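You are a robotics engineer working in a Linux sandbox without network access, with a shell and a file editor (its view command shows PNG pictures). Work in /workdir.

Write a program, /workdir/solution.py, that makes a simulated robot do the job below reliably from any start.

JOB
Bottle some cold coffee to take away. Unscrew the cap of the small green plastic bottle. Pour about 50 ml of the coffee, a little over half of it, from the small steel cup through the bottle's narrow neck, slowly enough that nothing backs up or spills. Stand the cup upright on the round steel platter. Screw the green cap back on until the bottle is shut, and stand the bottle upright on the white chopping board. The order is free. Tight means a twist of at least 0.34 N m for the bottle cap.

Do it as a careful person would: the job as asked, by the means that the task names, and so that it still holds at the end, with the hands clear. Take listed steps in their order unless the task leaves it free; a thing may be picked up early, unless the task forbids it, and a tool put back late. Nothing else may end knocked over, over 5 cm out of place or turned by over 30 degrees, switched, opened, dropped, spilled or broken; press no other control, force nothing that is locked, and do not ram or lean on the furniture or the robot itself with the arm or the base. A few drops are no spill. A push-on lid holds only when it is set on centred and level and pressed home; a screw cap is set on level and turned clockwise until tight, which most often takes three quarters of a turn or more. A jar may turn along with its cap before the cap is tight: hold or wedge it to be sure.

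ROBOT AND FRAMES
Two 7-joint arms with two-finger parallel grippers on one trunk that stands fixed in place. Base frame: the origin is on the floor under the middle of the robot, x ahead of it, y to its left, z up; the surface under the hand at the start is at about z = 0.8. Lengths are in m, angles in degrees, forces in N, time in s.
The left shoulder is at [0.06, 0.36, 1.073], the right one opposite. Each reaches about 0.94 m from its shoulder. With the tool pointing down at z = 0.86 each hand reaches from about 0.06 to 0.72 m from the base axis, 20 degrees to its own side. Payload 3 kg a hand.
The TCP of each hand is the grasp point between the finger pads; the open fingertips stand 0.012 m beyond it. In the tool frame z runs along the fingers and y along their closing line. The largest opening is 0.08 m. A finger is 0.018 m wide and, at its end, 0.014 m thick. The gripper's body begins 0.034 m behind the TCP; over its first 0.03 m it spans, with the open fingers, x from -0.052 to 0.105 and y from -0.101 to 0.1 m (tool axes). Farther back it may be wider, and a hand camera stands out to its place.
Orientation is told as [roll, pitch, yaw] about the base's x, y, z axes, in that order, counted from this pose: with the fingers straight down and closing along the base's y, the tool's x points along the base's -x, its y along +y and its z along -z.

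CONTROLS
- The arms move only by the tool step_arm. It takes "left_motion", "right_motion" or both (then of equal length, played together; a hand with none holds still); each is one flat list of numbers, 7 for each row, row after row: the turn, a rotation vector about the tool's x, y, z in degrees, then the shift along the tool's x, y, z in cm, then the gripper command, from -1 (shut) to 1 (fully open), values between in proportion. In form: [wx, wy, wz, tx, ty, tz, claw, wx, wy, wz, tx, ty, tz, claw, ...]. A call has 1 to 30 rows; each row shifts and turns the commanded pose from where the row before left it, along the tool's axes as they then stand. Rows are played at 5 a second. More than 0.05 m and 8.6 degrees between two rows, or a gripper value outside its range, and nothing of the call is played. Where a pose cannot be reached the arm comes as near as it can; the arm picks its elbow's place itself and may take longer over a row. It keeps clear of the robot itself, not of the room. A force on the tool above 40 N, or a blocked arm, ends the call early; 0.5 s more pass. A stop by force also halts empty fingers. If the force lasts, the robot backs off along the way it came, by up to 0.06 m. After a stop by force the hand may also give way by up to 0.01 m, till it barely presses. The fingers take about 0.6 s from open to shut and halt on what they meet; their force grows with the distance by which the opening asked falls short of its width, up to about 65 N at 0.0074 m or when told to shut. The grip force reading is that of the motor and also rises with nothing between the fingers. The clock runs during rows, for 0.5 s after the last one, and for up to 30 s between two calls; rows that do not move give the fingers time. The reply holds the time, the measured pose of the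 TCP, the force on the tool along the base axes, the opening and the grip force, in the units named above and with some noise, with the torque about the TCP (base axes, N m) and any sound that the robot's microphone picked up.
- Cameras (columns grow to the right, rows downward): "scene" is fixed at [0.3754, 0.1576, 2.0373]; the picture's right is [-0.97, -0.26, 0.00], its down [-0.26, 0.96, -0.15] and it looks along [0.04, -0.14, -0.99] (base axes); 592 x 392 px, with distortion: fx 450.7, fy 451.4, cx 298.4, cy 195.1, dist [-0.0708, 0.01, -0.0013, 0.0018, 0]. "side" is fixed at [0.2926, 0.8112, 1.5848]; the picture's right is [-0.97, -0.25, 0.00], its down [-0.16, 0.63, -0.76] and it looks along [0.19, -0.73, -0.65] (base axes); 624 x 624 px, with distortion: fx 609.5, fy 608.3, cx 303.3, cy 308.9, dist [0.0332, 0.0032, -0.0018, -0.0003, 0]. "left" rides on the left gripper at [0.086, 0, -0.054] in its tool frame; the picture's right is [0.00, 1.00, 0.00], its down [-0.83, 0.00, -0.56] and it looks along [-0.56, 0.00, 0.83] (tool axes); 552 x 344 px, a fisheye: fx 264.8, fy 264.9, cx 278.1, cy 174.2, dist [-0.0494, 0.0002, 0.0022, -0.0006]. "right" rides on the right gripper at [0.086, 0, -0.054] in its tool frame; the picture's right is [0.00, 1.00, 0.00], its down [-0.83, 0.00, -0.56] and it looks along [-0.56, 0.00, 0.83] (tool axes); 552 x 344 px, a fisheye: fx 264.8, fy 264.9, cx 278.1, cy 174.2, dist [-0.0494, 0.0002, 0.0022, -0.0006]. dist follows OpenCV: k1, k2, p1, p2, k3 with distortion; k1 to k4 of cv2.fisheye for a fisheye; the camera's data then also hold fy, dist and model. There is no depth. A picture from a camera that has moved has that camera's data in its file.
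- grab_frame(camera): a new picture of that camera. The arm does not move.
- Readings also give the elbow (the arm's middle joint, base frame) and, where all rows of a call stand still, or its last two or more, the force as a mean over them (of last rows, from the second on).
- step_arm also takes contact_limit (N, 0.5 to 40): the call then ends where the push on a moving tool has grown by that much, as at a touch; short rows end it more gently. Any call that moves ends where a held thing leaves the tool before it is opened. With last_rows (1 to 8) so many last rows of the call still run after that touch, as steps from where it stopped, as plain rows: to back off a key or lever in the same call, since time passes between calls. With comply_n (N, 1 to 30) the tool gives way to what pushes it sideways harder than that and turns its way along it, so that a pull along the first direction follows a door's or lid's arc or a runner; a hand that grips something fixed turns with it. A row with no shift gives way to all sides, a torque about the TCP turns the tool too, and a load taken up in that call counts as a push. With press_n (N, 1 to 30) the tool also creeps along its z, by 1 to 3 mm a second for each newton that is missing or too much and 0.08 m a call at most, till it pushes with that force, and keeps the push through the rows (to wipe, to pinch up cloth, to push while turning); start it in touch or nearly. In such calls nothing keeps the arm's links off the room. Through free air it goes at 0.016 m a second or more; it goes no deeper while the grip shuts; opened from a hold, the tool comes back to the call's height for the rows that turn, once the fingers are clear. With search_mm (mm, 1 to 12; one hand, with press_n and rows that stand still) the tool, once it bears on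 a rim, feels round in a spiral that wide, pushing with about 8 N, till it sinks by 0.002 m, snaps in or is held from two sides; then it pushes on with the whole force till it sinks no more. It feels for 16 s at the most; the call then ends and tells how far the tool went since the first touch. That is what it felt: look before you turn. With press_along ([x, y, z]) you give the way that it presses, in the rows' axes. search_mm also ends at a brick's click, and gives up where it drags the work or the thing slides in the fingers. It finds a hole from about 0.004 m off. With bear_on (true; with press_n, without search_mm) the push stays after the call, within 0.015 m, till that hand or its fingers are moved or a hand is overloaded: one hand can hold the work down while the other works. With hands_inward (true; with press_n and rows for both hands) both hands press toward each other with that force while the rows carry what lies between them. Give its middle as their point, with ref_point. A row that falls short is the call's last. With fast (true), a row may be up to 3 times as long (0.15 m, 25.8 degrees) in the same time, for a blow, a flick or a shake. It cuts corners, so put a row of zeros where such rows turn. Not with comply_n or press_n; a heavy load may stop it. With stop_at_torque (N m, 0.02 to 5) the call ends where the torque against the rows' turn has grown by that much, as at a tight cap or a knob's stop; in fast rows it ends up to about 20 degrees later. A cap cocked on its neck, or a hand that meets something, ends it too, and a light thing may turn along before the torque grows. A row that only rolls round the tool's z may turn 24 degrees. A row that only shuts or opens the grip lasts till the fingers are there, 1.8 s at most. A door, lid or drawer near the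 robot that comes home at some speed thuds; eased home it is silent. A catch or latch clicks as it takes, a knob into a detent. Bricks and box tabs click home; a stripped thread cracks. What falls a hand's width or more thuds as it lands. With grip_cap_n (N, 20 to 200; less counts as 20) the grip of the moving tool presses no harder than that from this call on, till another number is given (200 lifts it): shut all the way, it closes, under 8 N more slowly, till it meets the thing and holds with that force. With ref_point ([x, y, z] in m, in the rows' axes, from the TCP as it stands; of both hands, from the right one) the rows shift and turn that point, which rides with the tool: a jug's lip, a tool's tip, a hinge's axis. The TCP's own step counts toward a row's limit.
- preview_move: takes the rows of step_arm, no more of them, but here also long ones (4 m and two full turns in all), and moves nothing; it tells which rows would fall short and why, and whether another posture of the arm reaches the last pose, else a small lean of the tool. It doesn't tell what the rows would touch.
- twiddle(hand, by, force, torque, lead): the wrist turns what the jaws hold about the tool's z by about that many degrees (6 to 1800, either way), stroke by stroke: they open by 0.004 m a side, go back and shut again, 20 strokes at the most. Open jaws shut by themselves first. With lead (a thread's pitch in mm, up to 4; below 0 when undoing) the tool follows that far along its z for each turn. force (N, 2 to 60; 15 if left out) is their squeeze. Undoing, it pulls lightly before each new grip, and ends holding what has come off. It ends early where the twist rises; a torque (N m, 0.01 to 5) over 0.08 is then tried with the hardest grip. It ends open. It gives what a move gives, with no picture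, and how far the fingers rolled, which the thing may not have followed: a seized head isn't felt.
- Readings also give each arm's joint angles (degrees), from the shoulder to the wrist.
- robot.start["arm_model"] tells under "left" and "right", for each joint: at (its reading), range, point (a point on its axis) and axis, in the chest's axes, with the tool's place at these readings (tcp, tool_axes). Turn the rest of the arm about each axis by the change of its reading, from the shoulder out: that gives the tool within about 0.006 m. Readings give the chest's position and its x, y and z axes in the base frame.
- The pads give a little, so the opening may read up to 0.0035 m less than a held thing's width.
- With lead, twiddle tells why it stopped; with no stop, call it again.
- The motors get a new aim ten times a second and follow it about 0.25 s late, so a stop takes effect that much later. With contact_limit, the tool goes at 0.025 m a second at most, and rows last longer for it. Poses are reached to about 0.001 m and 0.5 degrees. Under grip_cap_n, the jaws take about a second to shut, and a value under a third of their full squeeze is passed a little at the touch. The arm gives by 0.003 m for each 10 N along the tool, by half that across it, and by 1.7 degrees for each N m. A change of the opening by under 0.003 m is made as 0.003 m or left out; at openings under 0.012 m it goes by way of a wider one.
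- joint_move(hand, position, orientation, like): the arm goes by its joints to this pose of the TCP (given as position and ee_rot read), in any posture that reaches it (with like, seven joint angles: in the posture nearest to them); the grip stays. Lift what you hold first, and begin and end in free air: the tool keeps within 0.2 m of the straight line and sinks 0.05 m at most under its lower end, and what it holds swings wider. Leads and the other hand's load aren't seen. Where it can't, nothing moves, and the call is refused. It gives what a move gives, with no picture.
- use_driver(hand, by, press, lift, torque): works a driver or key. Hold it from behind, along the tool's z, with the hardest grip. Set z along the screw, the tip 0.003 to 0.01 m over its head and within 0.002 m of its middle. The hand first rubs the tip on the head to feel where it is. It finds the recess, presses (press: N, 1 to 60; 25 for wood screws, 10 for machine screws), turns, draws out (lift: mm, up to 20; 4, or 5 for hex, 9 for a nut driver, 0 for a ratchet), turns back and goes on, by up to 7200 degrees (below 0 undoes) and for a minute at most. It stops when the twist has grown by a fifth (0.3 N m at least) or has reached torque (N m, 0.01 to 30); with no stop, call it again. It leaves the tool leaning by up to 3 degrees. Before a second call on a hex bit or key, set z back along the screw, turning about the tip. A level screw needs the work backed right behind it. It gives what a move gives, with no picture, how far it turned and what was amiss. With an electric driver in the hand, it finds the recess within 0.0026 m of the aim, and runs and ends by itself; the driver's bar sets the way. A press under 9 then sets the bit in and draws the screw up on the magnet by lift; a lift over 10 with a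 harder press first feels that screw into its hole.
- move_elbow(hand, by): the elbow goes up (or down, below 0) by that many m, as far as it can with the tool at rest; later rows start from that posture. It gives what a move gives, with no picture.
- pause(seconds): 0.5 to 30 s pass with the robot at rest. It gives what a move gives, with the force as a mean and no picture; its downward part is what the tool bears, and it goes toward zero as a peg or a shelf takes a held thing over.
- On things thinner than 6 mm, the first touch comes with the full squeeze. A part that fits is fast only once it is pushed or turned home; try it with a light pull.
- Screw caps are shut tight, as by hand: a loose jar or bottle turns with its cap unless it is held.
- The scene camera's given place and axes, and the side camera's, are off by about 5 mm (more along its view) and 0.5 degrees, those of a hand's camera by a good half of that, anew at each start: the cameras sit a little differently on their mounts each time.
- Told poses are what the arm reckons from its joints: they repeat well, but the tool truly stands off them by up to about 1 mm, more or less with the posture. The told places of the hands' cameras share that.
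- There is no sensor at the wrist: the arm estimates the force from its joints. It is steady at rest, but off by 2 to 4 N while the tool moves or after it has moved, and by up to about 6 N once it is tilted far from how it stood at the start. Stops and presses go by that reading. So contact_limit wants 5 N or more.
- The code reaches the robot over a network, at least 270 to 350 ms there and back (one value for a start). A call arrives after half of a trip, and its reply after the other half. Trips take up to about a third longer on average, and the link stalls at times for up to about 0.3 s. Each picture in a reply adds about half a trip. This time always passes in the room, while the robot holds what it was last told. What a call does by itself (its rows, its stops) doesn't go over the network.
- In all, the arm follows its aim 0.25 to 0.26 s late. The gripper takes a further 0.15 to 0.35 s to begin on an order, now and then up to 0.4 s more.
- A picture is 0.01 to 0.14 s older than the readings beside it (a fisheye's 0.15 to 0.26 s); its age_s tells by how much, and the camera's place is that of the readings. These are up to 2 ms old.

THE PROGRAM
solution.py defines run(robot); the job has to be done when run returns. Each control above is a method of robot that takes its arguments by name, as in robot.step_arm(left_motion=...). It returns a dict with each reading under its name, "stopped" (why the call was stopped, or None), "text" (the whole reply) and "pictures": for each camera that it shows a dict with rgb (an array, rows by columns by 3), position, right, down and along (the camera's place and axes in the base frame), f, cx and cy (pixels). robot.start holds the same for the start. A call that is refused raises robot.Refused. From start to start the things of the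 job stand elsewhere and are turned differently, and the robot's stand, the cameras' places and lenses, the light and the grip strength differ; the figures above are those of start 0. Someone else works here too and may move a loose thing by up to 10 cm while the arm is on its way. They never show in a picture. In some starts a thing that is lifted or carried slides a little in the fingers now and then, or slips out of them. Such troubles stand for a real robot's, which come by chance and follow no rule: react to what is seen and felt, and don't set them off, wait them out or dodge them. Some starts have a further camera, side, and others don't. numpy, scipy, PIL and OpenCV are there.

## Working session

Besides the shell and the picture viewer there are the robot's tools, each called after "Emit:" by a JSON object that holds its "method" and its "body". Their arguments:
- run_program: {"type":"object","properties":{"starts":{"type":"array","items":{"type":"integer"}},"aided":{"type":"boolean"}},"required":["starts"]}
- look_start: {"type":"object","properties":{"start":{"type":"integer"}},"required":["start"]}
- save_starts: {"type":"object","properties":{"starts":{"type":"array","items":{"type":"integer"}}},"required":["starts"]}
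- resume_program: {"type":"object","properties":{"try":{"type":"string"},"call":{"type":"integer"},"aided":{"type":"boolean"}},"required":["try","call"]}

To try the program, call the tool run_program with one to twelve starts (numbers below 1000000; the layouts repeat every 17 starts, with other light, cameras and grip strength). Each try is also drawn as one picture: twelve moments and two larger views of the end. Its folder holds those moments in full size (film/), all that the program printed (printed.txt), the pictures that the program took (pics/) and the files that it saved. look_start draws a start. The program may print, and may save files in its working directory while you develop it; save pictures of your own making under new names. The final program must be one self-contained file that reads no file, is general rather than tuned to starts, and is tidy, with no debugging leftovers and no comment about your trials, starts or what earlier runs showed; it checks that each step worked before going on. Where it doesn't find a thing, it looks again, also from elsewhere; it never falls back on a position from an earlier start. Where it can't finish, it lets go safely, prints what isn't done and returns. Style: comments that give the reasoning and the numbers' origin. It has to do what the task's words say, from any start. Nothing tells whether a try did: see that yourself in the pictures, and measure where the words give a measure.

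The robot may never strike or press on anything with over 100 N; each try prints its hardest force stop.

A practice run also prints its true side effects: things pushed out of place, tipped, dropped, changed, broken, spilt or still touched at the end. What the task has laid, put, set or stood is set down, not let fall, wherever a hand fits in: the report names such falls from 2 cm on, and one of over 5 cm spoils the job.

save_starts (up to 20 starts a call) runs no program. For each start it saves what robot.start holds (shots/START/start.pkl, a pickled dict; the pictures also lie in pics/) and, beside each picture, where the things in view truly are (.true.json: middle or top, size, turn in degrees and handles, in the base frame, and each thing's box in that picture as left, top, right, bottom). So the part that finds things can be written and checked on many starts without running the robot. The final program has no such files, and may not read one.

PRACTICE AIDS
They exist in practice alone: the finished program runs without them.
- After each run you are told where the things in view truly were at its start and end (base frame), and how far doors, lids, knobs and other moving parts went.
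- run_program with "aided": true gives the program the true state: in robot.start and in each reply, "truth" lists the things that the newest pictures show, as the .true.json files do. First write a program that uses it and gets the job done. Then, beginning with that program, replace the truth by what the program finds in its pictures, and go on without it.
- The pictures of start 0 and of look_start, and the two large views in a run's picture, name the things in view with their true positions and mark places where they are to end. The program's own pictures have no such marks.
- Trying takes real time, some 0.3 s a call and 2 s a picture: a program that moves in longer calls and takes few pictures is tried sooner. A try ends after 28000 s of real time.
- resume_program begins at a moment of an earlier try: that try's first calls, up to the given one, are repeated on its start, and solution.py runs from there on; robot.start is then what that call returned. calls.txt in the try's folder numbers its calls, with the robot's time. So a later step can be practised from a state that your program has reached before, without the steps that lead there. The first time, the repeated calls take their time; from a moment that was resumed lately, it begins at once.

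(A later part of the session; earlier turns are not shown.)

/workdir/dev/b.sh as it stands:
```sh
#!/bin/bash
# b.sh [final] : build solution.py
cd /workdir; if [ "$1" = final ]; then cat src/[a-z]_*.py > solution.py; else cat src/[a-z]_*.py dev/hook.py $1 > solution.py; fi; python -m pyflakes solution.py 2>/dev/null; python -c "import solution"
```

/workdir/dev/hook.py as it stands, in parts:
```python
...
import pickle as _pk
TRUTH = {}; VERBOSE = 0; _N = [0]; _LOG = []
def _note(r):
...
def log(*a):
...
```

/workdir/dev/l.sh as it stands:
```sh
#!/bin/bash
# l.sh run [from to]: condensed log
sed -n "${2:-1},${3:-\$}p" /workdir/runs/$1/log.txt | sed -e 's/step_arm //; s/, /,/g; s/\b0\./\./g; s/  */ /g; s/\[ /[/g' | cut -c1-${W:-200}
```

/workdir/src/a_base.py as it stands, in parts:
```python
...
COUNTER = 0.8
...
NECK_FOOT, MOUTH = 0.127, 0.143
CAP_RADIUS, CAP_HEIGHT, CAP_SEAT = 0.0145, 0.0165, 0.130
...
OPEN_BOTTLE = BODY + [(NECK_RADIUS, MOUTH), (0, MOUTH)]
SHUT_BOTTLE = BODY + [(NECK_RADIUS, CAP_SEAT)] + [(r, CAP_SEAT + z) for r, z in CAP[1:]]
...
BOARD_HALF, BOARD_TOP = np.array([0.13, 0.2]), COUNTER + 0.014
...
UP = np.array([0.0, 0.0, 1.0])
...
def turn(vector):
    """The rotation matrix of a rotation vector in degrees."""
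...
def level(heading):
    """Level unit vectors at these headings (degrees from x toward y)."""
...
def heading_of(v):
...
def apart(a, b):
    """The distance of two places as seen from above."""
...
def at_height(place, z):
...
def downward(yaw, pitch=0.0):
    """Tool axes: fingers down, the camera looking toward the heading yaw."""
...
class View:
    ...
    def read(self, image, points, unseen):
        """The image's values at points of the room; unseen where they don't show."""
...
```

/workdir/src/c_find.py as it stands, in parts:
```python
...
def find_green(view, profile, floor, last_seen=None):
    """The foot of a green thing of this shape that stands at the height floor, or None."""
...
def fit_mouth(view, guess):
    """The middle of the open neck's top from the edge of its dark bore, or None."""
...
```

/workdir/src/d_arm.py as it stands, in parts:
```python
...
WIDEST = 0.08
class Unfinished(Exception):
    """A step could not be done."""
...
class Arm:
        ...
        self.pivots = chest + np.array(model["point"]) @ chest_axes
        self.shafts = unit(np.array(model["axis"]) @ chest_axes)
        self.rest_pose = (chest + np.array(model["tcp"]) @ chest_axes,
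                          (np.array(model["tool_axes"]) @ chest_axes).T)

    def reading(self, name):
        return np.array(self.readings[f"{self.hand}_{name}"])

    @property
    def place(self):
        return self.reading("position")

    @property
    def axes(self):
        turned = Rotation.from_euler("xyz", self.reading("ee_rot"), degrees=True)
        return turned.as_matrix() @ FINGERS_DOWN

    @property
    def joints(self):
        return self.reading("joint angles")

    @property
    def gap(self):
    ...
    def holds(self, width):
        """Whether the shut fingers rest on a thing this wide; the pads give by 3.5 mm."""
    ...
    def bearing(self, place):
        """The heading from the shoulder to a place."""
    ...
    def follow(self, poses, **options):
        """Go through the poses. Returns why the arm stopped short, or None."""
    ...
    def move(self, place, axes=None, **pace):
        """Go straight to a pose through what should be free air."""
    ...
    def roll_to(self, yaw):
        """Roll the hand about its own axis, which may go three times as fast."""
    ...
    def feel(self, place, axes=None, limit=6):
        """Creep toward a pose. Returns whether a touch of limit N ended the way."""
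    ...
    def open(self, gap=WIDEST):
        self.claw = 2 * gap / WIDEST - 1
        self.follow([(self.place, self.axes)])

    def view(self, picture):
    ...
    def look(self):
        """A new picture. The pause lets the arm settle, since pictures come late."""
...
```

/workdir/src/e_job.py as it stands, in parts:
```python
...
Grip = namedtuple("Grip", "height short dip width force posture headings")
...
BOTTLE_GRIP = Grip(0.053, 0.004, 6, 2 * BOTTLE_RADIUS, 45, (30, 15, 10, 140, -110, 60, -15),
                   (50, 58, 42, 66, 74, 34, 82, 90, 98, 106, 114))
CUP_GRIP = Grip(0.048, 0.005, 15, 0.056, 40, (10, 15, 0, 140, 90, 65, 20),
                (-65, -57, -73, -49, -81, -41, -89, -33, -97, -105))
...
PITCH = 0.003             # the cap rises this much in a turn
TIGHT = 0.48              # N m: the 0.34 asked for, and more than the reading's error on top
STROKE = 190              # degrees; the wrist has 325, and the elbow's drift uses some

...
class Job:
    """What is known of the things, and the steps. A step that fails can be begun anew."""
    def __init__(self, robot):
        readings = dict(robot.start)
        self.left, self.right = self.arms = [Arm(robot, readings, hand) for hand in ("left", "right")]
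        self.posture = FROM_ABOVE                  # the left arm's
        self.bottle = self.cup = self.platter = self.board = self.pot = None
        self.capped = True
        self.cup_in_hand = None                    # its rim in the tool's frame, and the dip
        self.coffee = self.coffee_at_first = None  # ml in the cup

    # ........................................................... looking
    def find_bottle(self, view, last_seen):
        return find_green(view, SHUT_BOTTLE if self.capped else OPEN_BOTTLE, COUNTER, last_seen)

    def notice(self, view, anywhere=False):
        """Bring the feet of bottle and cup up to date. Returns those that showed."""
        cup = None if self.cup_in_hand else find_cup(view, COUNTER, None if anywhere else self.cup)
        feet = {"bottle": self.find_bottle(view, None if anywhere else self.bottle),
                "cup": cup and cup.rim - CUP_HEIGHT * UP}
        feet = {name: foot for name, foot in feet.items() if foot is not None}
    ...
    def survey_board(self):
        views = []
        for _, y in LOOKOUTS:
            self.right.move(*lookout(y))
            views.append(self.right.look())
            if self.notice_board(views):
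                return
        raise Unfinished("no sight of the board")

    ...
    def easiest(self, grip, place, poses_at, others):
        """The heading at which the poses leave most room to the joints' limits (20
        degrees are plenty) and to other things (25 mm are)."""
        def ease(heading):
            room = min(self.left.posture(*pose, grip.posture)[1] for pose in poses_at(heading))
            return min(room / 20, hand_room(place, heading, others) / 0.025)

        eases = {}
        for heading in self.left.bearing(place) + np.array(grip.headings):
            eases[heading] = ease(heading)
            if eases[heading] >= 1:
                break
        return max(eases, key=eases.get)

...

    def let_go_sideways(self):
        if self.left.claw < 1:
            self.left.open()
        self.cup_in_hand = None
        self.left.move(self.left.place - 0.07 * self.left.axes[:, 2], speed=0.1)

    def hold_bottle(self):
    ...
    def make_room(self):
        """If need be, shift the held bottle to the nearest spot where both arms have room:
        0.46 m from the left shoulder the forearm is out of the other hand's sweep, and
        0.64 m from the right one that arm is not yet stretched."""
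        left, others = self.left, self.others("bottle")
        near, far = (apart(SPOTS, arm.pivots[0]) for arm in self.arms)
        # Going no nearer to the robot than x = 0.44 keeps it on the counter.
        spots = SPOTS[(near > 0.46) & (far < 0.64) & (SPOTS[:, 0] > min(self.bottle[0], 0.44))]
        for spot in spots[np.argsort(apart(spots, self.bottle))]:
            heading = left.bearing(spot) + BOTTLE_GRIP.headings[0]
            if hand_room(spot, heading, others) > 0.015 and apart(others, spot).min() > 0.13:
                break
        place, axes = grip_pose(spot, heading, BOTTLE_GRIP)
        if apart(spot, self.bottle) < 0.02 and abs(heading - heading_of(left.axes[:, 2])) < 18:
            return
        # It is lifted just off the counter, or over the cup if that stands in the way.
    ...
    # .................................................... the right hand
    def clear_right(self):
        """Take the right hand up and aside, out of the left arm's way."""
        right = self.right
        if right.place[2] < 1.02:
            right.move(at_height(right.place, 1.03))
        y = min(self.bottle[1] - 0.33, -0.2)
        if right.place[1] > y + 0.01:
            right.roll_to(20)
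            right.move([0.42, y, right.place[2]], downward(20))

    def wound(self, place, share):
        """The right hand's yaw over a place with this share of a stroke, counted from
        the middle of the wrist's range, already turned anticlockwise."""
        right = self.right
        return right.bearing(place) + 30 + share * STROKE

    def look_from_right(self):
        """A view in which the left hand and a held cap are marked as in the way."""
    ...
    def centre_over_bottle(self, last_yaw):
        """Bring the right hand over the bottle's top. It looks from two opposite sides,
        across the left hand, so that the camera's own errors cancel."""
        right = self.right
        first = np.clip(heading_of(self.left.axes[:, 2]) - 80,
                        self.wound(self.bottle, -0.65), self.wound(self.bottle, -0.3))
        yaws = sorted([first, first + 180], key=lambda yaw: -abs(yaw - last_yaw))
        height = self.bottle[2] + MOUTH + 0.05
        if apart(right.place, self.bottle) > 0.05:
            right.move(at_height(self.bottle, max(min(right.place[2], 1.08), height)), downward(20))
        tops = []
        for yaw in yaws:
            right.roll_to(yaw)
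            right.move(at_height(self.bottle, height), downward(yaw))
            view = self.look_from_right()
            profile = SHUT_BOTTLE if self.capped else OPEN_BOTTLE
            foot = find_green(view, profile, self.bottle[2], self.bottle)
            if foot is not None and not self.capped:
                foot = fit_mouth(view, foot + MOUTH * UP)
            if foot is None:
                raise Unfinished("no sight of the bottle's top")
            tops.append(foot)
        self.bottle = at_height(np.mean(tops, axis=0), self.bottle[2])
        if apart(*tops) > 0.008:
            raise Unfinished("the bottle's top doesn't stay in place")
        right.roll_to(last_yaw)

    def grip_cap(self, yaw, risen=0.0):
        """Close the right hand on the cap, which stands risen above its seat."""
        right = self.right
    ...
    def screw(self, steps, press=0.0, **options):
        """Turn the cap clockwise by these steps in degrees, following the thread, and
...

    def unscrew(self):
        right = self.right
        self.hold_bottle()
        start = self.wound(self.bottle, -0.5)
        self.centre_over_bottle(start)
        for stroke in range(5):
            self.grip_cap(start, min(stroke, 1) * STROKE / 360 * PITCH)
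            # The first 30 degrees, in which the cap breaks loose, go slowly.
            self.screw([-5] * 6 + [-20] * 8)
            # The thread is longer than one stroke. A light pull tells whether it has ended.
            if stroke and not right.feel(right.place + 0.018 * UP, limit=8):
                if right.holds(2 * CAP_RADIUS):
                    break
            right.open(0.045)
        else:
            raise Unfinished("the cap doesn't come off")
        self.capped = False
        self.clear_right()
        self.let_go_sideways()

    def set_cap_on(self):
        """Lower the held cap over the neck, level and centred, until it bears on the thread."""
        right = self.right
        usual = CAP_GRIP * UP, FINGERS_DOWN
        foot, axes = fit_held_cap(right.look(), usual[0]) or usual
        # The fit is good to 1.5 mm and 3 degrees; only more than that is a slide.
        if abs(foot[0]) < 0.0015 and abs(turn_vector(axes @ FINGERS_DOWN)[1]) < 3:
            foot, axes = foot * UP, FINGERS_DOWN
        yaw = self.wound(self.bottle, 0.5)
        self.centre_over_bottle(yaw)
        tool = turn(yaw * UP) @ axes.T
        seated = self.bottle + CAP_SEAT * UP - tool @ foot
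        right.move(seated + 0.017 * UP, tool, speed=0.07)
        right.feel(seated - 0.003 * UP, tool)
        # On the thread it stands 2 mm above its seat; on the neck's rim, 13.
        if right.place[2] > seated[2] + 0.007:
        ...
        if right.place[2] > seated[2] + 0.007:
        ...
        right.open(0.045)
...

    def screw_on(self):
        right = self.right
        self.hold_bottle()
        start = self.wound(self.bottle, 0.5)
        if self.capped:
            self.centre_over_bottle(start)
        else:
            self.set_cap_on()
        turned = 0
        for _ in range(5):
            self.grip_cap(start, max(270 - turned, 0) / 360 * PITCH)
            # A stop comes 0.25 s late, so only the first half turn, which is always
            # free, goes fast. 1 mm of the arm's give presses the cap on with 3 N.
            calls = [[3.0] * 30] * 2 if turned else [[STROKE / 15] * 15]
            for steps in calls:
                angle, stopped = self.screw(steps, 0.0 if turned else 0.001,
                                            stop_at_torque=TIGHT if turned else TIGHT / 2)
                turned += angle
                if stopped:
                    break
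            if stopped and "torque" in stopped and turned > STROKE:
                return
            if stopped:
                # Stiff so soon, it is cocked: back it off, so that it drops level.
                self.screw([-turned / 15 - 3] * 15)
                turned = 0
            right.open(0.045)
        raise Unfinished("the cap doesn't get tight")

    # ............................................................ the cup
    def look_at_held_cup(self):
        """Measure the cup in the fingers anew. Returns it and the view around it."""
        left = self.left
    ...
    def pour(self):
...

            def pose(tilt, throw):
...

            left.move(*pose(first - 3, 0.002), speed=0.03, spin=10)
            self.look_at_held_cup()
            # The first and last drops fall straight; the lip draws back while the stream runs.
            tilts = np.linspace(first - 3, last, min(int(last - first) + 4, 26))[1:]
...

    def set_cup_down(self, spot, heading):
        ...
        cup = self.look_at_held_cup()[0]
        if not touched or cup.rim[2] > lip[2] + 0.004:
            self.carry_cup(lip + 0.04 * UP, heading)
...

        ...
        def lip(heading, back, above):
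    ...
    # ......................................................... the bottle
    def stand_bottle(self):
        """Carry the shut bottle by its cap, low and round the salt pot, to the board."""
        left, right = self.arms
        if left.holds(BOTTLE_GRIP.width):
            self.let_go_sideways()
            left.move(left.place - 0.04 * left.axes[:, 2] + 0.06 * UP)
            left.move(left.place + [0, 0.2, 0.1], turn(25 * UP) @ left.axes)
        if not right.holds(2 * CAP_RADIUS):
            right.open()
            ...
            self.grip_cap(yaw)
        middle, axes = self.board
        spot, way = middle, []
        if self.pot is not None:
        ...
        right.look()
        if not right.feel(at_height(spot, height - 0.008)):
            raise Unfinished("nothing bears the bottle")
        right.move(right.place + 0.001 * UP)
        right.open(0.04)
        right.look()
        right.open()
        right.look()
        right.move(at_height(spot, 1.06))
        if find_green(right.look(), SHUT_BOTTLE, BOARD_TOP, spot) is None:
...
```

```bash
cd /workdir; sed -i 's/| cut/| sed "s|stopped in row \\([0-9]*\\) ([a-z ]*): the force on the tool changed[^[]*|TOUCH\\1 |" | cut/' dev/l.sh; dev/l.sh 027_start13 | tail -26; W=300 dev/l.sh 027_start6 | sed -n '/^74 /,$p'
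```

```text
 fit_mouth [.4655 .1358 .943 ] true [.465,.135,.871] -22.0 0
77 left t 135.9 [.4753,.1809,.9645] [1.0,.6,-2.1] [-.32,.02,-.01] .0552 39.9 [11 -6 4 144 42 49 62]
 fit_held_rim [3.07000e-02 -2.00000e-04 -3.70000e-03 1.50655e+01]
 Cup([.4702 .1568 .9831] tilt 44.8 83.1ml) true tilt 45
80 left t 144.8 [.475,.1805,.9645] [1.0,-.6,-1.4] [-.18,.01,.11] .0549 38.8 [11 -6 4 144 44 49 61]
81 left t 148.0 [.4851,.2264,.9616] [.7,1.4,-1.9] [-.32,-.03,.18] .0549 39.5 [-1 12 -7 135 66 89 30]
 fit_held_rim [3.07000e-02 -2.00000e-04 -3.80000e-03 1.49292e+01]
 Cup([.4843 .2219 .9921] tilt .2 37.3ml) true tilt 1
PRINT Poured about 50 ml.
84 left t 155.8 [.2548,.7713,.91] [-1.0,1.4,-.7] [-.16,-.07,-.23] .0546 36.6 [-47 28 -43 129 75 101 22]
 fit_held_rim [3.54000e-02 -4.00000e-04 -3.00000e-03 1.14113e+01]
 Cup([.2611 .7693 .9446] tilt 3.8 33.9ml) true tilt 4
 find_platter [.432 .704 .804] true [.44,.701,.804] -85.0 None
87 left t 160.2 [.3356,.7444,.8835] [-1.8,.5,-.2] [-.15,-.19,-.24] .0546 36.4 [-44 31 -36 131 84 98 21]
 fit_held_rim [3.54000e-02 -4.00000e-04 -3.00000e-03 1.15427e+01]
 Cup([.3395 .7433 .9189] tilt .1 33.9ml) true tilt 1
 find_platter [.44 .692 .804] true [.44,.701,.804] -85.0 None
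90 left t 164.6 [.4364,.6933,.8747] [-1.2,1.0,-2.0] [-.2,-.23,-.14] .0546 36.7 [-34 28 -30 134 96 90 22]
 fit_held_rim [3.54000e-02 -4.00000e-04 -3.00000e-03 1.13126e+01]
 Cup([.4402 .6922 .9098] tilt .1 34.9ml) true tilt 1
93 left {'contact_limit': 6} t 169.1 TOUCH8 [.4365,.6937,.8514] [.4,1.2,-1.2] [-.07,-.11,-.21] .0546 36.7 [-35 32 -28 132 98 91 20]
 fit_held_rim [3.55000e-02 -5.00000e-04 -3.00000e-03 1.14663e+01]
 Cup([.4403 .6927 .8868] tilt .1 34.2ml) true tilt 1
96 left t 173.0 [.436,.6922,.8829] [-1.3,.8,-2.0] [.03,-.18,-.1] .0546 36.1 [-34 27 -30 135 96 89 22]
PRINT Trying to stand the cup on the platter: the cup finds no flat ground
PRINT Not done: stand the cup on the platter; find the board; screw the cap on; stand the bottle on the board.
74 left t 126.9 [.478,.1983,.9686] [.6,-.4,-.7] [.01,-.08,.05] .0556 33.6 [17 -5 -7 143 47 54 56]
 fit_held_rim [2.66000e-02 .00000e+00 -1.40000e-03 1.52683e+01]
 Cup([.4738 .1782 .9856] tilt 38.0 84.4ml) true tilt 38
 fit_mouth [.4651 .1358 .943 ] true [.465,.136,.871] 53.0 0
77 left t 131.1 [.4748,.1785,.9689] [1.2,.3,.1] [-.05,-.01,.16] .0556 33.5 [19 -7 -3 144 41 48 64]
 fit_held_rim [2.65000e-02 -.00000e+00 -1.40000e-03 1.54924e+01]
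 Cup([.47 .1565 .9829] tilt 44.9 83.7ml) true tilt 45
80 left t 139.8 [.474,.1765,.968] [1.5,.0,-.4] [.05,.13,.0] .0552 31.3 [18 -6 -3 144 42 49 63]
81 left t 143.0 [.4851,.2284,.9673] [-.1,-1.0,1.0] [.32,-.31,.16] .0552 31.0 [12 11 -20 136 68 90 30]
 fit_held_rim [2.71000e-02 1.00000e-04 -8.00000e-04 1.67467e+01]
 Cup([.4834 .222 .9931] tilt 1.2 43.0ml) true tilt 2
PRINT Poured about 45 ml.
84 left t 150.3 [.3091,.7359,.9133] [.4,.4,-2.9] [.2,-.37,.11] .0552 31.1 [-34 29 -48 130 74 102 22]
 fit_held_rim [2.70000e-02 1.00000e-04 -8.00000e-04 1.70071e+01]
 Cup([.3152 .7322 .9389] tilt .3 42.3ml) true tilt 0
 find_platter [.472 .636 .804] true [.476,.634,.804] -77.0 None
87 left t 154.4 [.3806,.6928,.8933] [-1.8,1.9,-1.9] [-.06,-.16,.19] .0552 31.4 [-26 27 -44 135 83 94 22]
 fit_held_rim [2.70000e-02 1.00000e-04 -8.00000e-04 1.69822e+01]
 Cup([.387 .6889 .9191] tilt .1 42.3ml) true tilt 0
 find_platter [.48 .632 .804] true [.476,.634,.804] -77.0 None
90 left t 158.7 [.4744,.6358,.8829] [.4,1.8,-3.1] [.04,-.37,.05] .0552 31.4 [-18 25 -37 136 95 85 25]
 fit_held_rim [2.70000e-02 1.00000e-04 -8.00000e-04 1.71558e+01]
 Cup([.4802 .632 .9093] tilt .1 42.3ml) true tilt 0
93 left {'contact_limit': 6} t 163.2 TOUCH9 [.4748,.6354,.8532] [-.3,1.8,.1] [.01,-.1,.22] .0552 30.5 [-20 30 -35 134 97 87 22]
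 fit_held_rim [2.70000e-02 1.00000e-04 -7.00000e-04 1.63564e+01]
 Cup([.4809 .6315 .8792] tilt .6 43.8ml) true tilt 0
96 left t 167.0 [.4747,.6354,.8532] [.0,1.6,-.5] [.04,-.09,.22] .0799 .1 [-20 30 -35 134 97 87 22]
 fit_held_rim [2.6900e-02 -1.0000e-04 -8.0000e-04 1.6403e+01]
99 left t 171.2 [.4175,.6708,.8731] [-1.1,1.6,-.3] [.24,-.49,.28] .0799 .1 [-24 28 -39 135 88 91 22]
100 right t 173.9 [.4201,-.4207,1.2199] [-.1,-.6,-2.1] [-.02,-.05,-.05] .0279 55.5 [-106 56 130 117 -33 114 32]
103 right t 178.0 [.4192,-.1696,1.2203] [-.3,-1.3,-1.8] [.08,-.2,-.11] .0279 55.2 [-88 36 130 114 -16 99 49]
 find_board [.52 -.228 .814] [. . 6.] true [.52,-.224,.807] 6.0 0
 find_pot [.472 -.1 .814] true [.472,-.1,.887] 6.0 0
106 right t 183.4 [.4195,-.2,1.2204] [-.4,.5,-.2] [-.1,-.02,.06] .0279 55.6 [-90 48 136 124 -31 94 35]
107 left t 185.7 [.4173,.6713,1.0505] [-.4,1.4,-1.6] [.12,-.41,.17] .0799 .0 [-19 -4 -44 139 73 80 45]
108 joint_move left t 190.2 [.3313,.0614,1.05] [1.6,.8,-2.6] [.23,-.35,.28] .0799 .3 [51 -5 27 147 -72 94 -36]
 find_cup None true [.481,.631,.842] -11.0 0
 find_green [.4647 .1359 .8008] true [.465,.136,.871] 53.0 0
111 left t 194.0 [.3737,.0858,.9231] [-.1,-.8,-3.0] [.26,-.54,.4] .0799 .0 [48 15 22 146 -82 92 -19]
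 find_cup None true [.481,.631,.842] -11.0 0
 find_green [.4642 .1353 .8006] true [.465,.136,.871] 53.0 0
114 left t 197.8 [.4176,.1091,.8644] [-.4,-.6,-1.1] [.21,-.26,.28] .0799 .1 [42 26 19 142 -92 92 -13]
 find_cup None true [.481,.631,.842] -11.0 0
 find_green [.4641 .135 .8003] true [.465,.136,.871] 53.0 0
117 left t 201.7 [.4612,.1332,.8529] [.3,-.2,-2.0] [.19,-.47,.28] .0799 .0 [39 28 15 141 -99 89 -13]
118 left {'grip_cap_n': 45} t 203.3 [.461,.1332,.8529] [.1,-.6,-1.9] [.17,-.45,.28] .064 44.5 [39 28 15 141 -99 89 -13]
 fit_held_cap [-.0009 -. .0124] [-. 179.8 . ] true [.42,-.2,1.215] -82.0 0
121 right t 208.8 [.4646,.1353,1.0798] [-.5,-.9,-.3] [-.01,-.33,.02] .0279 55.8 [-7 39 76 94 -39 78 54]
122 right t 210.3 [.4648,.1349,1.0797] [-.4,-1.6,-2.1] [.16,-.28,.05] .0279 55.4 [-5 35 71 95 -34 76 114]
123 right t 211.5 ['right hand out of reach,approached as far as the arm can: row 2 (row 2: the arm would meet the other arm; short by .007 m and .0 degrees)'] [.4642,.1354,1.0436] [.2,-2.0,-.4] [.15,-.14,-.05] .0279 55.7 [-7 42 74 97 -41 74 119]
PRINT Trying to screw the cap on: the right arm fell short
PRINT Not done: screw the cap on; stand the bottle on the board.
```

```bash
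cd /workdir; python - <<'E'
p='src/e_job.py'; s=open(p).read()
s=s.replace("CUP_GRIP = Grip(0.048, 0.005, 15,","CUP_GRIP = Grip(0.055, 0.006, 20,")
s=s.replace("return right.bearing(place) + 30 + share * STROKE","return right.bearing(place) + 55 + share * STROKE")
s=s.replace("(near > 0.46) & (far < 0.64)","(near > 0.47) & (far < 0.62)").replace("0.46 m from the left","0.47 m from the left").replace("0.64 m from the right","0.62 m from the right")
a=s.index('        """Bring the right hand over the bottle'); b=s.index("        height = self.bottle[2] + MOUTH + 0.05")
s=s[:a]+'''        """Bring the right hand over the bottle's top. It looks from two sides, both away
        from the left hand; the camera's own error turns with it and so can be taken out."""
        right = self.right
        yaws = sorted(heading_of(self.left.axes[:, 2]) + np.array([55, 175]),
                      key=lambda yaw: -abs(yaw - last_yaw))
'''+s[b:]
s=s.replace('''        self.bottle = at_height(np.mean(tops, axis=0), self.bottle[2])
        if apart(*tops) > 0.008:
            raise Unfinished("the bottle's top doesn't stay in place")
''','''        if apart(*tops) > 0.008:
            raise Unfinished("the bottle's top doesn't stay in place")
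        top = np.linalg.solve(np.block([[np.eye(2), turn(yaw * UP)[:2, :2]] for yaw in yaws]),
                              np.r_[tops[0][:2], tops[1][:2]])
        self.bottle = at_height(top, self.bottle[2])
''')
s=s.replace("if not touched or cup.rim[2] > lip[2] + 0.004:","if not touched or cup.rim[2] > lip[2] + 0.005:")
open(p,'w').write(s)
p='dev/hook.py'; s=open(p).read()
s=s.replace("TRUTH = {};","np.set_printoptions(suppress=True, linewidth=200)\nTRUTH = {};")
open(p,'w').write(s)
E
cat > /tmp/p.py <<'E'
TRIES = 1
Job.pour = Job.stand_cup = lambda self: None
_sb = Job.stand_bottle
def _sb2(self):
    _sb(self)
    log('DONE')
Job.stand_bottle = _sb2
E
dev/b.sh /tmp/p.py
```

```text
(no output)
```

Emit:
{"method": "run_program", "body": {"starts": [13,6], "aided": true}}

```text
start 13: the program ran to its end; ended at 173 s after 97 calls; force stops 1, the hardest at 43 N; side effects: lime bottle/cap is still touched; picture: runs/028_start13/film.png
truly, at the start (base frame, m): lime juice bottle middle [0.414, 0.27, 0.871], turned 9.0 degrees; steel cup middle [0.509, 0.328, 0.838], turned 96.0 degrees; platter top [0.44, 0.701, 0.804], turned -85.0 degrees; white chopping board top [0.442, -0.319, 0.814], turned -174.0 degrees; bottle cap middle [0.414, 0.27, 0.938], turned 9.0 degrees; slice of bread middle [0.717, -0.187, 1.004]; slice of bread middle [0.719, -0.186, 0.991]; slice of bread middle [0.719, -0.187, 0.979]; left press lid middle [0.817, -0.134, 1.051], turned to 17.5 degrees (shut 0.0, open 42.0); slice of bread middle [0.719, -0.187, 0.966]; left press dial middle [0.611, -0.15, 0.864], turned to 0.0 degrees (shut 0.0, open 240.0); slice of bread middle [0.661, 0.121, 0.81]
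truly, at the end (base frame, m): lime juice bottle middle [0.458, 0.117, 0.879], turned -29.0 degrees; steel cup middle [0.509, 0.328, 0.838], turned 96.0 degrees; platter top [0.44, 0.701, 0.804], turned -85.0 degrees; white chopping board top [0.442, -0.319, 0.814], turned -174.0 degrees; bottle cap middle [0.461, 0.119, 0.946], turned 88.0 degrees; slice of bread middle [0.661, 0.121, 0.81]; slice of bread middle [0.661, 0.237, 0.81]; bread tray middle [0.72, 0.18, 0.807], turned 180.0 degrees; left press dial middle [0.611, -0.15, 0.864], turned to 0.0 degrees (shut 0.0, open 240.0); slice of bread middle [0.776, 0.121, 0.81]; right counter drawer middle [0.504, 0.347, 0.676], slid to 0.0 (shut 0.0, open 0.38); slice of bread middle [0.777, 0.238, 0.81]; slice of bread middle [0.719, -0.187, 0.979]; slice of bread middle [0.719, -0.187, 0.966]; slice of bread middle [0.719, -0.186, 0.991]; slice of bread middle [0.717, -0.187, 1.004]
truly, parts that move: left press lid turns from 0 (shut) to 42 (open) degrees: 17.5 at the start, 17.5 to 17.5 on the way, 17.5 at the end; left press dial turns from 0 (shut) to 240 (open) degrees: 0 at the start, 0 to 0 on the way, 0 at the end; right press dial turns from 0 (shut) to 240 (open) degrees: 0 at the start, 0 to 0 on the way, 0 at the end; right press lid turns from 0 (shut) to 42 (open) degrees: 20.5 at the start, 20.5 to 20.5 on the way, 20.5 at the end; right counter drawer slides from 0 (shut) to 380 (open) mm: 0 at the start, 0 to 0 on the way, 0 at the end
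Trying to stand the bottle on the board: the left arm stopped: stopped in row 6 (right hand): the force on the tool passed its limit at 43 N (the readings are from after the stop) (hand on the other arm); the commanded pose is now the measured one
Not done: stand the bottle on the board.

start 6: the program ran to its end; ended at 198 s after 114 calls; force stops 0; side effects: none; picture: runs/028_start6/film.png
truly, at the start (base frame, m): lime juice bottle middle [0.463, 0.167, 0.871], turned 64.0 degrees; steel cup middle [0.541, 0.286, 0.838], turned -56.0 degrees; platter top [0.476, 0.634, 0.804], turned -77.0 degrees; white chopping board top [0.524, -0.262, 0.814], turned 6.0 degrees; salt pot cap middle [0.472, -0.1, 0.965], turned 6.0 degrees; bottle cap middle [0.463, 0.167, 0.938], turned 64.0 degrees; salt pot middle [0.472, -0.1, 0.887], turned 6.0 degrees
truly, at the end (base frame, m): lime juice bottle middle [0.524, -0.273, 0.885], turned -107.0 degrees; steel cup middle [0.541, 0.286, 0.838], turned -56.0 degrees; platter top [0.476, 0.634, 0.804], turned -77.0 degrees; white chopping board top [0.524, -0.262, 0.814], turned 6.0 degrees; bottle cap middle [0.524, -0.273, 0.952], turned 20.0 degrees; salt pot cap middle [0.472, -0.1, 0.965], turned 6.0 degrees; drip tray middle [0.678, -0.304, 0.915], turned -180.0 degrees; left press dial middle [0.661, -0.2, 0.864], turned to 0.0 degrees (shut 0.0, open 240.0); slice of bread middle [0.767, -0.236, 1.004]; salt pot middle [0.472, -0.1, 0.887], turned 6.0 degrees; slice of bread middle [0.769, -0.236, 0.991]; chopping board middle [0.52, -0.224, 0.807], turned 6.0 degrees; slice of bread middle [0.769, -0.237, 0.979]; slice of bread middle [0.769, -0.236, 0.966]; right press dial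 middle [0.661, -0.465, 0.864], turned to 0.0 degrees (shut 0.0, open 240.0); left press lid middle [0.867, -0.183, 1.051], turned to 17.5 degrees (shut 0.0, open 42.0)
truly, parts that move: right press dial turns from 0 (shut) to 240 (open) degrees: 0 at the start, 0 to 0 on the way, 0 at the end; left press dial turns from 0 (shut) to 240 (open) degrees: 0 at the start, 0 to 0 on the way, 0 at the end; right counter drawer slides from 0 (shut) to 380 (open) mm: 0 at the start, 0 to 0 on the way, 0 at the end; left press lid turns from 0 (shut) to 42 (open) degrees: 17.5 at the start, 17.5 to 17.5 on the way, 17.5 at the end
Done.
```

```bash
cd /workdir; W=330 dev/l.sh 028_start13 | sed -n '/^29 /,/^50 /p;/fit_held_cap/,$p'; W=330 dev/l.sh 028_start6 | sed -n '/fit_held_cap/,$p'
```

```text
29 right t 49.1 [.4601,.1121,1.0796] [.9,-1.1,1.1] [.28,.11,.0] .08 .0 [0 20 56 101 -17 69 41]
30 right t 51.5 [.4604,.1121,1.08] [-.3,-.8,1.6] [.22,-.01,.08] .08 .0 [-15 42 84 99 -43 79 -118]
31 right t 53.3 [.4591,.1114,.9923] [.5,-1.8,2.1] [.28,.07,.1] .08 .0 [-13 45 76 106 -48 70 -114]
 find_green [.4615 .1126 .8011] true [.461,.112,.872] -25.0 0
34 right t 57.3 [.4596,.1114,.9925] [.4,-.2,-.7] [.02,.14,.01] .08 .1 [-2 29 59 107 -28 60 -5]
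35 right t 58.5 [.4599,.112,.9933] [.9,.5,-.9] [-.03,.14,.03] .08 .1 [-2 29 59 107 -29 60 -5]
 find_green [.4601 .1123 .7998] true [.461,.112,.872] -25.0 0
38 right t 61.8 [.4603,.1121,.9934] [.6,-.2,1.6] [.09,.08,-.05] .08 .0 [0 28 56 107 -27 60 58]
39 right t 63.8 [.4608,.1133,.9427] [.3,-.3,2.0] [.09,.13,.05] .08 .1 [2 32 52 109 -31 54 59]
40 right {'grip_cap_n': 60} t 66.3 [.4605,.1128,.943] [2.4,-2.3,2.7] [.11,.1,.0] .0279 57.0 [2 32 52 109 -31 54 59]
41 right t 70.1 [.4604,.113,.9453] [-2.5,-3.7,8.0] [.02,.02,.0] .0279 57.6 [-13 56 78 106 -59 72 -116]
42 right t 72.0 [.4607,.1125,.9454] [-1.3,-.3,2.6] [.14,-.04,-.02] .045 .1 [-13 56 78 106 -59 72 -116]
43 right t 74.6 [.4609,.1132,.9434] [.6,.6,1.7] [.1,.12,.02] .045 .0 [2 32 53 109 -31 55 61]
44 right t 75.9 [.4606,.1128,.9449] [.4,1.7,1.7] [-.06,.17,-.02] .045 .1 [1 32 54 109 -31 55 60]
45 right {'grip_cap_n': 60} t 77.5 [.4607,.1126,.9449] [.6,1.6,1.8] [-.12,.22,-.08] .0279 57.2 [1 32 54 109 -31 55 60]
46 right t 81.4 [.4605,.1126,.9462] [-1.3,-.6,4.3] [.05,-.01,-.06] .0279 57.2 [-13 56 78 106 -59 72 -116]
47 right {'contact_limit': 8} t 83.6 [.4601,.1122,.9638] [1.4,-.3,1.2] [.0,.26,-.06] .0279 57.2 [-14 55 80 106 -58 73 -116]
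48 right t 85.3 [.4602,.1126,1.0297] [1.2,1.3,1.0] [-.01,.27,-.01] .0279 57.0 [-15 52 85 102 -53 79 -118]
49 right t 88.0 [.4605,.1128,1.0298] [.0,1.0,1.8] [.02,.11,-.08] .0279 57.4 [-3 26 60 105 -25 64 45]
50 right t 90.9 [.4169,-.2172,1.0293] [.3,.0,1.2] [.08,.16,-.08] .0276 56.7 [-18 -33 39 151 24 58 -17]
 fit_held_cap [-.0002 .0001 .0131] [. 179.9 . ] true [.42,-.217,1.216] 174.0 0
74 right t 130.1 [.4584,.113,1.0802] [1.5,-.1,1.2] [.04,.33,.05] .0276 56.3 [-8 26 68 101 -25 71 46]
75 right t 131.5 [.459,.1126,1.0809] [1.2,.6,-.5] [.05,.22,-.03] .0276 56.9 [-14 35 78 100 -36 75 -9]
76 right t 133.4 [.4588,.1132,.9917] [.6,-.9,1.5] [.16,.12,.09] .0276 56.2 [-10 40 72 106 -42 66 -5]
 find_green [.4604 .1133 .7999] true [.461,.112,.872] -25.0 0
 fit_mouth [.4601 .1131 .9429] true [.461,.112,.872] -25.0 0
79 right t 137.3 [.459,.1127,.9922] [.9,.5,2.2] [.05,.13,.09] .0276 56.1 [-15 58 85 104 -59 78 -117]
80 right t 138.6 [.46,.1124,.9922] [.9,.3,2.8] [.08,.21,.04] .0276 56.9 [-15 57 85 104 -59 78 -118]
 find_green [.4615 .1131 .8014] true [.461,.112,.872] -25.0 0
 fit_mouth [.4605 .1131 .9444] true [.461,.112,.872] -25.0 0
83 right t 142.2 [.4598,.1136,.9591] [3.0,-1.1,.3] [.14,.47,.04] .0276 56.2 [-14 58 81 105 -61 75 -114]
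84 right {'contact_limit': 6} t 144.1 TOUCH5 [.4601,.1133,.9467] [.7,-.9,2.6] [.1,.21,.05] .0276 56.5 [-14 59 80 106 -61 74 -114]
85 right t 145.5 [.46,.1133,.9468] [.6,-.8,1.2] [.16,.1,.07] .0446 .0 [-14 59 80 106 -61 74 -114]
86 right t 146.8 [.4607,.1134,.9452] [.2,.6,2.4] [-.1,.16,.08] .0446 .1 [-14 59 80 106 -62 73 -115]
87 right {'grip_cap_n': 60} t 148.3 [.4607,.1132,.9451] [.2,.1,2.1] [-.07,.15,.07] .0279 58.0 [-14 59 80 106 -62 73 -115]
88 right {'stop_at_torque': .24} t 152.4 [.4608,.1124,.9424] [.2,.5,2.0] [-.29,.2,.03] .0279 57.9 [-1 35 57 109 -35 56 62]
89 right t 153.8 [.4606,.1129,.9424] [.1,.4,2.3] [-.01,.14,-.07] .045 .1 [-1 35 57 109 -35 56 62]
90 right t 156.5 [.4609,.1132,.943] [.0,-1.9,1.5] [.26,.1,.05] .045 .0 [-14 59 80 106 -62 74 -115]
91 right t 157.7 [.46,.1132,.943] [.5,-1.8,1.8] [.3,.1,.09] .045 .1 [-14 59 80 106 -62 73 -114]
92 right {'grip_cap_n': 60} t 159.3 [.46,.1132,.943] [.9,-1.7,1.0] [.23,.1,.1] .0282 58.2 [-14 59 80 106 -62 73 -114]
93 right {'stop_at_torque': .48} t 165.4 stopped in row 26 (right hand): the torque grew by the amount asked; the commanded pose is now the measured one [.4599,.1129,.942] [-.2,1.8,1.7] [-.14,.0,.07] .0282 58.1 [-11 50 73 107 -53 66 -46]
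94 left t 166.9 [.4562,.1106,.8531] [-1.8,1.3,-1.1] [.21,-.3,-.4] .0797 .1 [39 28 17 141 -100 90 -14]
95 left t 168.9 [.3934,.0806,.8601] [-1.2,2.0,-.5] [.23,-.17,-.45] .0797 .0 [44 28 22 142 -91 94 -13]
96 left t 170.6 [.357,.0638,.9241] [-.7,3.6,-1.1] [.38,-.28,-.61] .0797 .1 [46 16 27 145 -83 94 -20]
97 left t 172.7 stopped in row 6 (right hand): the force on the tool passed its limit at 43 N (the readings are from after the stop) (hand on the other arm); the commanded pose is now the measured one ['stops so far: 1,the hardest at 43 N'] [.3501,.1663,.9802] [-2.9,1.1,.4] [.33,-.07,-.45] .0797 .0 [42 -3 26 158 -73 90 -26]
PRINT Trying to stand the bottle on the board: the left arm stopped: stopped in row 6 (right hand): the force on the tool passed its limit at 43 N (the readings are from after the stop) (hand on the other arm); the commanded pose is now the measured one
PRINT Not done: stand the bottle on the board.
 fit_held_cap [-.001 -. .012] [-. -179.8 . ] true [.419,-.216,1.216] -109.0 0
74 right t 124.9 ['right hand out of reach,approached as far as the arm can: row 11 (row 11: the arm would meet the other arm; short by .006 m and .0 degrees)'] [.4611,.1065,1.0813] [.0,.1,-1.1] [-.06,-.31,.23] .0279 55.3 [-7 23 65 102 -22 70 44]
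75 right t 126.4 [.461,.1063,1.0823] [.5,-.4,-1.2] [-.04,-.04,-.12] .0279 55.8 [-13 31 76 101 -32 74 -11]
76 right t 128.2 [.461,.1117,.9922] [-1.1,-.8,-1.5] [.13,-.14,.05] .0279 56.0 [-10 38 70 106 -40 65 -8]
 find_green [.4629 .1135 .8006] true [.462,.113,.871] 49.0 0
 fit_mouth [.4625 .1132 .9436] true [.462,.113,.871] 49.0 0
79 right t 132.1 [.4611,.1115,.9927] [.0,-1.3,-1.3] [.23,-.18,-.01] .0279 56.2 [-15 56 84 104 -57 77 -118]
80 right t 133.5 [.4614,.1108,.9923] [-.5,-.5,-1.0] [.04,-.27,.1] .0279 55.6 [-15 56 84 104 -57 77 -119]
 find_green [.4632 .1132 .8011] true [.462,.113,.872] 49.0 0
 fit_mouth [.4627 .1128 .9441] true [.462,.113,.872] 49.0 0
83 right t 137.2 [.4622,.1129,.9592] [-.2,-1.1,.5] [.06,-.1,.13] .0279 56.2 [-14 57 80 105 -59 74 -116]
84 right {'contact_limit': 6} t 139.3 TOUCH6 [.4627,.113,.9454] [.9,-1.4,.4] [.06,-.16,.12] .0279 55.9 [-13 57 78 106 -60 72 -115]
85 right t 140.5 [.4628,.1131,.9454] [.8,-1.2,-.2] [.11,-.15,.12] .0448 .2 [-13 57 78 106 -60 72 -115]
86 right t 141.7 [.4627,.1131,.9454] [1.2,-1.2,-.6] [.08,-.11,.11] .0448 .3 [-13 57 79 106 -60 72 -116]
87 right {'grip_cap_n': 60} t 143.8 [.4627,.1131,.9454] [1.0,-1.3,-.4] [.07,-.14,.12] .0279 56.5 [-13 57 79 106 -60 72 -116]
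88 right {'stop_at_torque': .24} t 148.2 [.4626,.1129,.9434] [.0,-1.2,-1.3] [-.07,-.15,.13] .0279 56.0 [-1 35 58 108 -36 57 63]
89 right t 149.6 [.4626,.1131,.9434] [-.6,-1.4,-1.3] [-.06,-.12,.12] .0448 .2 [-1 35 58 108 -36 57 63]
90 right t 152.3 [.4624,.1134,.9435] [.7,-.4,-1.1] [-.03,-.2,-.01] .0448 .1 [-14 60 80 106 -62 74 -115]
91 right t 153.5 [.4622,.1128,.9431] [1.0,-.4,-1.1] [-.04,-.02,-.08] .0448 .1 [-14 60 80 106 -62 74 -114]
92 right {'grip_cap_n': 60} t 155.4 [.4622,.1128,.9431] [1.0,-.1,-1.2] [-.03,-.03,-.07] .0281 55.7 [-14 60 80 106 -62 74 -114]
93 right {'stop_at_torque': .48} t 163.0 stopped in row 23 (right hand): the torque grew by the amount asked; the commanded pose is now the measured one [.4624,.1134,.9427] [-.3,.1,-.7] [-.06,-.21,.07] .0281 55.8 [-11 52 74 106 -55 68 -54]
94 left t 164.8 [.4574,.1098,.8541] [.4,.8,-2.3] [.27,-.3,.13] .0799 .0 [40 28 16 140 -100 89 -14]
95 left t 166.8 [.395,.0796,.8616] [1.7,.7,-4.0] [.4,-.53,.12] .0799 .0 [45 27 21 141 -90 94 -13]
96 left t 168.4 [.3586,.0612,.9258] [.8,1.0,-3.3] [.44,-.68,-.11] .0799 .1 [47 16 26 144 -82 94 -20]
97 left t 170.8 [.3592,.2612,1.0255] [-1.2,-.3,-3.2] [.4,-.53,-.07] .0799 .1 [38 -18 20 164 -68 90 -33]
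98 right t 172.6 [.462,.1134,.9718] [.1,-.5,-1.0] [-.09,-.12,-.18] .0281 55.9 [-12 49 76 105 -52 70 -56]
99 right t 178.0 [.362,-.0405,.9728] [-.4,-.2,-2.0] [.0,-.16,-.04] .0281 56.7 [-70 22 117 145 -26 48 86]
100 right t 180.0 [.3623,-.1593,.9719] [.2,-.8,-.4] [.05,.05,.05] .0281 56.2 [-93 40 124 157 -40 55 84]
101 right t 182.7 [.5247,-.2736,.9717] [-.5,-2.3,-1.4] [.18,-.1,.02] .0281 55.9 [-85 34 98 137 -42 56 61]
104 right {'contact_limit': 6} t 186.6 TOUCH6 [.5247,-.273,.9566] [.5,-1.2,.5] [.05,-.12,.12] .0281 56.4 [-83 33 95 138 -43 54 61]
105 right t 187.8 [.5246,-.2732,.9574] [.8,-1.6,-.6] [.17,-.02,.1] .0281 56.2 [-83 33 95 138 -43 54 61]
106 right t 189.2 [.5247,-.2731,.9574] [.8,-1.7,-.1] [.18,-.01,.09] .04 .1 [-83 33 95 138 -43 54 61]
109 right t 192.5 [.5247,-.2731,.9574] [.7,-1.6,-.2] [.16,-.01,.1] .0799 .0 [-83 33 95 138 -43 54 61]
112 right t 196.0 [.5247,-.2725,1.0608] [-.3,-1.5,-.8] [.08,-.14,-.11] .0799 .1 [-93 37 112 131 -37 69 59]
 find_green [.524 -.2732 .8146] true [.524,-.273,.885] -107.0 0
DONE
PRINT Done.
```

```bash
cd /workdir; python - <<'E'
p='src/e_job.py'; s=open(p).read()
s=s.replace("STROKE = 190 ","STROKE = 180 ").replace("right.bearing(place) + 55 + share","right.bearing(place) + 62 + share")
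s=s.replace("room / 20,","room / 15,").replace("joints' limits (20","joints' limits (15")
s=s.replace('''        self.capped = True
        self.cup_in_hand''','''        self.capped, self.screwed = True, 0.0      # degrees that the cap is turned on again
        self.cup_in_hand''')
a=s.index("    def clear_right"); b=s.index("    def wound")
s=s[:a]+'''    def clear_right(self):
        """Take the right hand up and aside, out of the left arm's way."""
        right = self.right
        if right.place[2] < 1.0:
            right.move(at_height(right.place, 1.01))
        y = min(self.bottle[1] - 0.33, -0.2)
        if right.place[1] > y + 0.01:
            right.roll_to(CROSSWISE)
            right.move([self.board[0][0] - 0.03, y, right.place[2]], downward(CROSSWISE))

'''+s[b:]
s=s.replace('''STROKE = 180 ''','''CROSSWISE = 70            # the right hand's yaw that turns its camera from the left arm
STROKE = 180 ''')
a=s.index("        if apart(right.place, self.bottle) > 0.05:"); b=s.index("        if apart(*tops) > 0.008")
s=s[:a]+'''        if apart(right.place, self.bottle) > 0.05:
            right.roll_to(CROSSWISE)
            right.move(at_height(self.bottle, height + 0.02), downward(CROSSWISE))
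        elif right.place[2] < height - 0.01:
            right.move(at_height(right.place, height))
        tops = []
        for yaw in yaws:
            right.roll_to(yaw)
            right.move(at_height(self.bottle, height), downward(yaw))
            view = self.look_from_right()
            foot = self.find_bottle(view, self.bottle, self.bottle[2])
            if foot is None:
                raise Unfinished("no sight of the bottle from above")
            mouth = fit_mouth(view, foot + MOUTH * UP)
            if mouth is None and self.has_cap:
                raise Unfinished("no sight of the bottle's mouth")
            self.capped = mouth is None
            tops.append(foot if self.capped else mouth)
'''+s[b:]
s=s.replace('''    def find_bottle(self, view, last_seen):
        return find_green(view, SHUT_BOTTLE if self.capped else OPEN_BOTTLE, COUNTER, last_seen)
''','''    def find_bottle(self, view, last_seen, floor=COUNTER):
        return find_green(view, SHUT_BOTTLE if self.capped else OPEN_BOTTLE, floor, last_seen)

    def ground(self, place):
        """The point of the board or the counter that lies under a place."""
        middle, axes = self.board
        on_board = (abs((place - middle) @ axes)[:2] < BOARD_HALF).all()
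        return at_height(place, BOARD_TOP if on_board else COUNTER)
''')
s=s.replace('''    # ........................................................... looking
''','''    @property
    def has_cap(self):
        """Whether the right hand holds the loose cap."""
        return not self.capped and self.right.holds(2 * CAP_RADIUS)

    # ........................................................... looking
''')
a=s.index("    def unscrew"); b=s.index("    def set_cap_on")
s=s[:a]+'''    def unscrew(self):
        right = self.right
        if not self.has_cap:
            right.open()
            self.hold_bottle()
            self.centre_over_bottle(self.wound(self.bottle, -0.5))
        for stroke in range(6):
            if not self.capped:
                break
            self.grip_cap(self.wound(self.bottle, -0.5), min(stroke, 1) * STROKE / 360 * PITCH)
            # The first 20 degrees, in which the cap breaks loose, go slowly.
            self.screw([-4] * 5 + [(20 - STROKE) / 8] * 8)
            # The thread is longer than one stroke. A light pull tells whether it has ended.
            if stroke and not right.feel(right.place + 0.018 * UP, limit=8):
                self.capped = not right.holds(2 * CAP_RADIUS)
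            if self.capped:
                right.open(0.045)
        else:
            raise Unfinished("the cap doesn't come off")
        self.clear_right()
        if self.left.holds(BOTTLE_GRIP.width):
            self.let_go_sideways()

'''+s[b:]
s=s.replace('''        right.open(0.045)
        self.capped = True

''','''        right.open(0.045)
        self.capped, self.screwed = True, 0.0

''')
a=s.index("    def screw_on"); b=s.index("    # ............................................................ the cup")
s=s[:a]+'''    def screw_on(self):
        right = self.right
        if not self.capped and not self.has_cap:
            raise Unfinished("the cap is lost")
        self.hold_bottle()
        start = self.wound(self.bottle, 0.5)
        if self.capped:
            right.open()
            self.centre_over_bottle(start)
        else:
            self.set_cap_on()
        for _ in range(5):
            self.grip_cap(start, max(270 - self.screwed, 0) / 360 * PITCH)
            # A stop comes 0.25 s late, so only the first half turn, which is always
            # free, goes fast. 1 mm of the arm's give presses the cap on with 3 N.
            first = not self.screwed
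            for steps in [[STROKE / 15] * 15] if first else [[STROKE / 60] * 29] * 2:
                angle, stopped = self.screw(steps, 0.001 if first else 0.0,
                                            stop_at_torque=0.3 if first else TIGHT)
                self.screwed += angle
                if stopped:
                    break
            if stopped and "torque" in stopped and not first:
                return
            if stopped:
                # Stiff so soon, it is cocked: back it off, so that it drops level.
                self.screw([-min(self.screwed + 30, STROKE) / 15] * 15)
                self.screwed = 0.0
            right.open(0.045)
        raise Unfinished("the cap doesn't get tight")

'''+s[b:]
s=s.replace('''    def let_go_sideways(self):
        if self.left.claw < 1:
            self.left.open()
        self.cup_in_hand = None
        self.left.move(self.left.place - 0.07 * self.left.axes[:, 2], speed=0.1)
''','''    def let_go_sideways(self, back=0.07):
        self.left.open()
        self.cup_in_hand = None
        self.left.move(self.left.place - back * self.left.axes[:, 2], speed=0.12)
''')
a=s.index("        if left.holds(BOTTLE_GRIP.width):\n            self.let_go_sideways()\n            left.move"); b=s.index("        middle, axes = self.board\n        spot, way")
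s=s[:a]+'''        if left.holds(BOTTLE_GRIP.width):
            self.let_go_sideways(back=0.22)
        if not right.holds(2 * CAP_RADIUS):
            self.take_bottle_again()
'''+s[b:]
s=s.replace('''    def stand_bottle(self):
''','''    def take_bottle_again(self):
        """Find the bottle, which has left the right hand, and take it by the cap."""
        right = self.right
        right.open()
        right.move(at_height(right.place, 1.1))
        below = self.ground(right.place)
        foot = self.find_bottle(right.look(), below, below[2])
        if foot is None:
            raise Unfinished("the bottle isn't seen standing")
        self.bottle = self.ground(foot)
        self.centre_over_bottle(CROSSWISE)
        self.grip_cap(CROSSWISE)

    def stand_bottle(self):
''')
s=s.replace('''        right.look()
        if not right.feel(at_height(spot''','''        if not right.feel(at_height(spot''')
s=s.replace('''        right.open(0.04)
        right.look()
        right.open()
        right.look()
''','''        right.open(0.04)
        right.open()
''')
s=s.replace('''            left.move(*pose(first - 3, 0.002), speed=0.03, spin=10)
            self.look_at_held_cup()
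''','''            left.move(*pose(first - 3, 0.002), speed=0.03, spin=10)
            fit_mouth(self.look_at_held_cup()[1], mouth)
''')
open(p,'w').write(s)
p='src/d_arm.py'; s=open(p).read()
s=s.replace('''        self.claw = 2 * gap / WIDEST - 1
        self.follow([(self.place, self.axes)])
''','''        claw, self.claw = self.claw, 2 * gap / WIDEST - 1
        if claw != self.claw:
            self.follow([(self.place, self.axes)])
''')
open(p,'w').write(s)
E
cat > /tmp/x.py <<'E'
TRIES = 2
E
dev/b.sh /tmp/x.py
```

```text
(no output)
```

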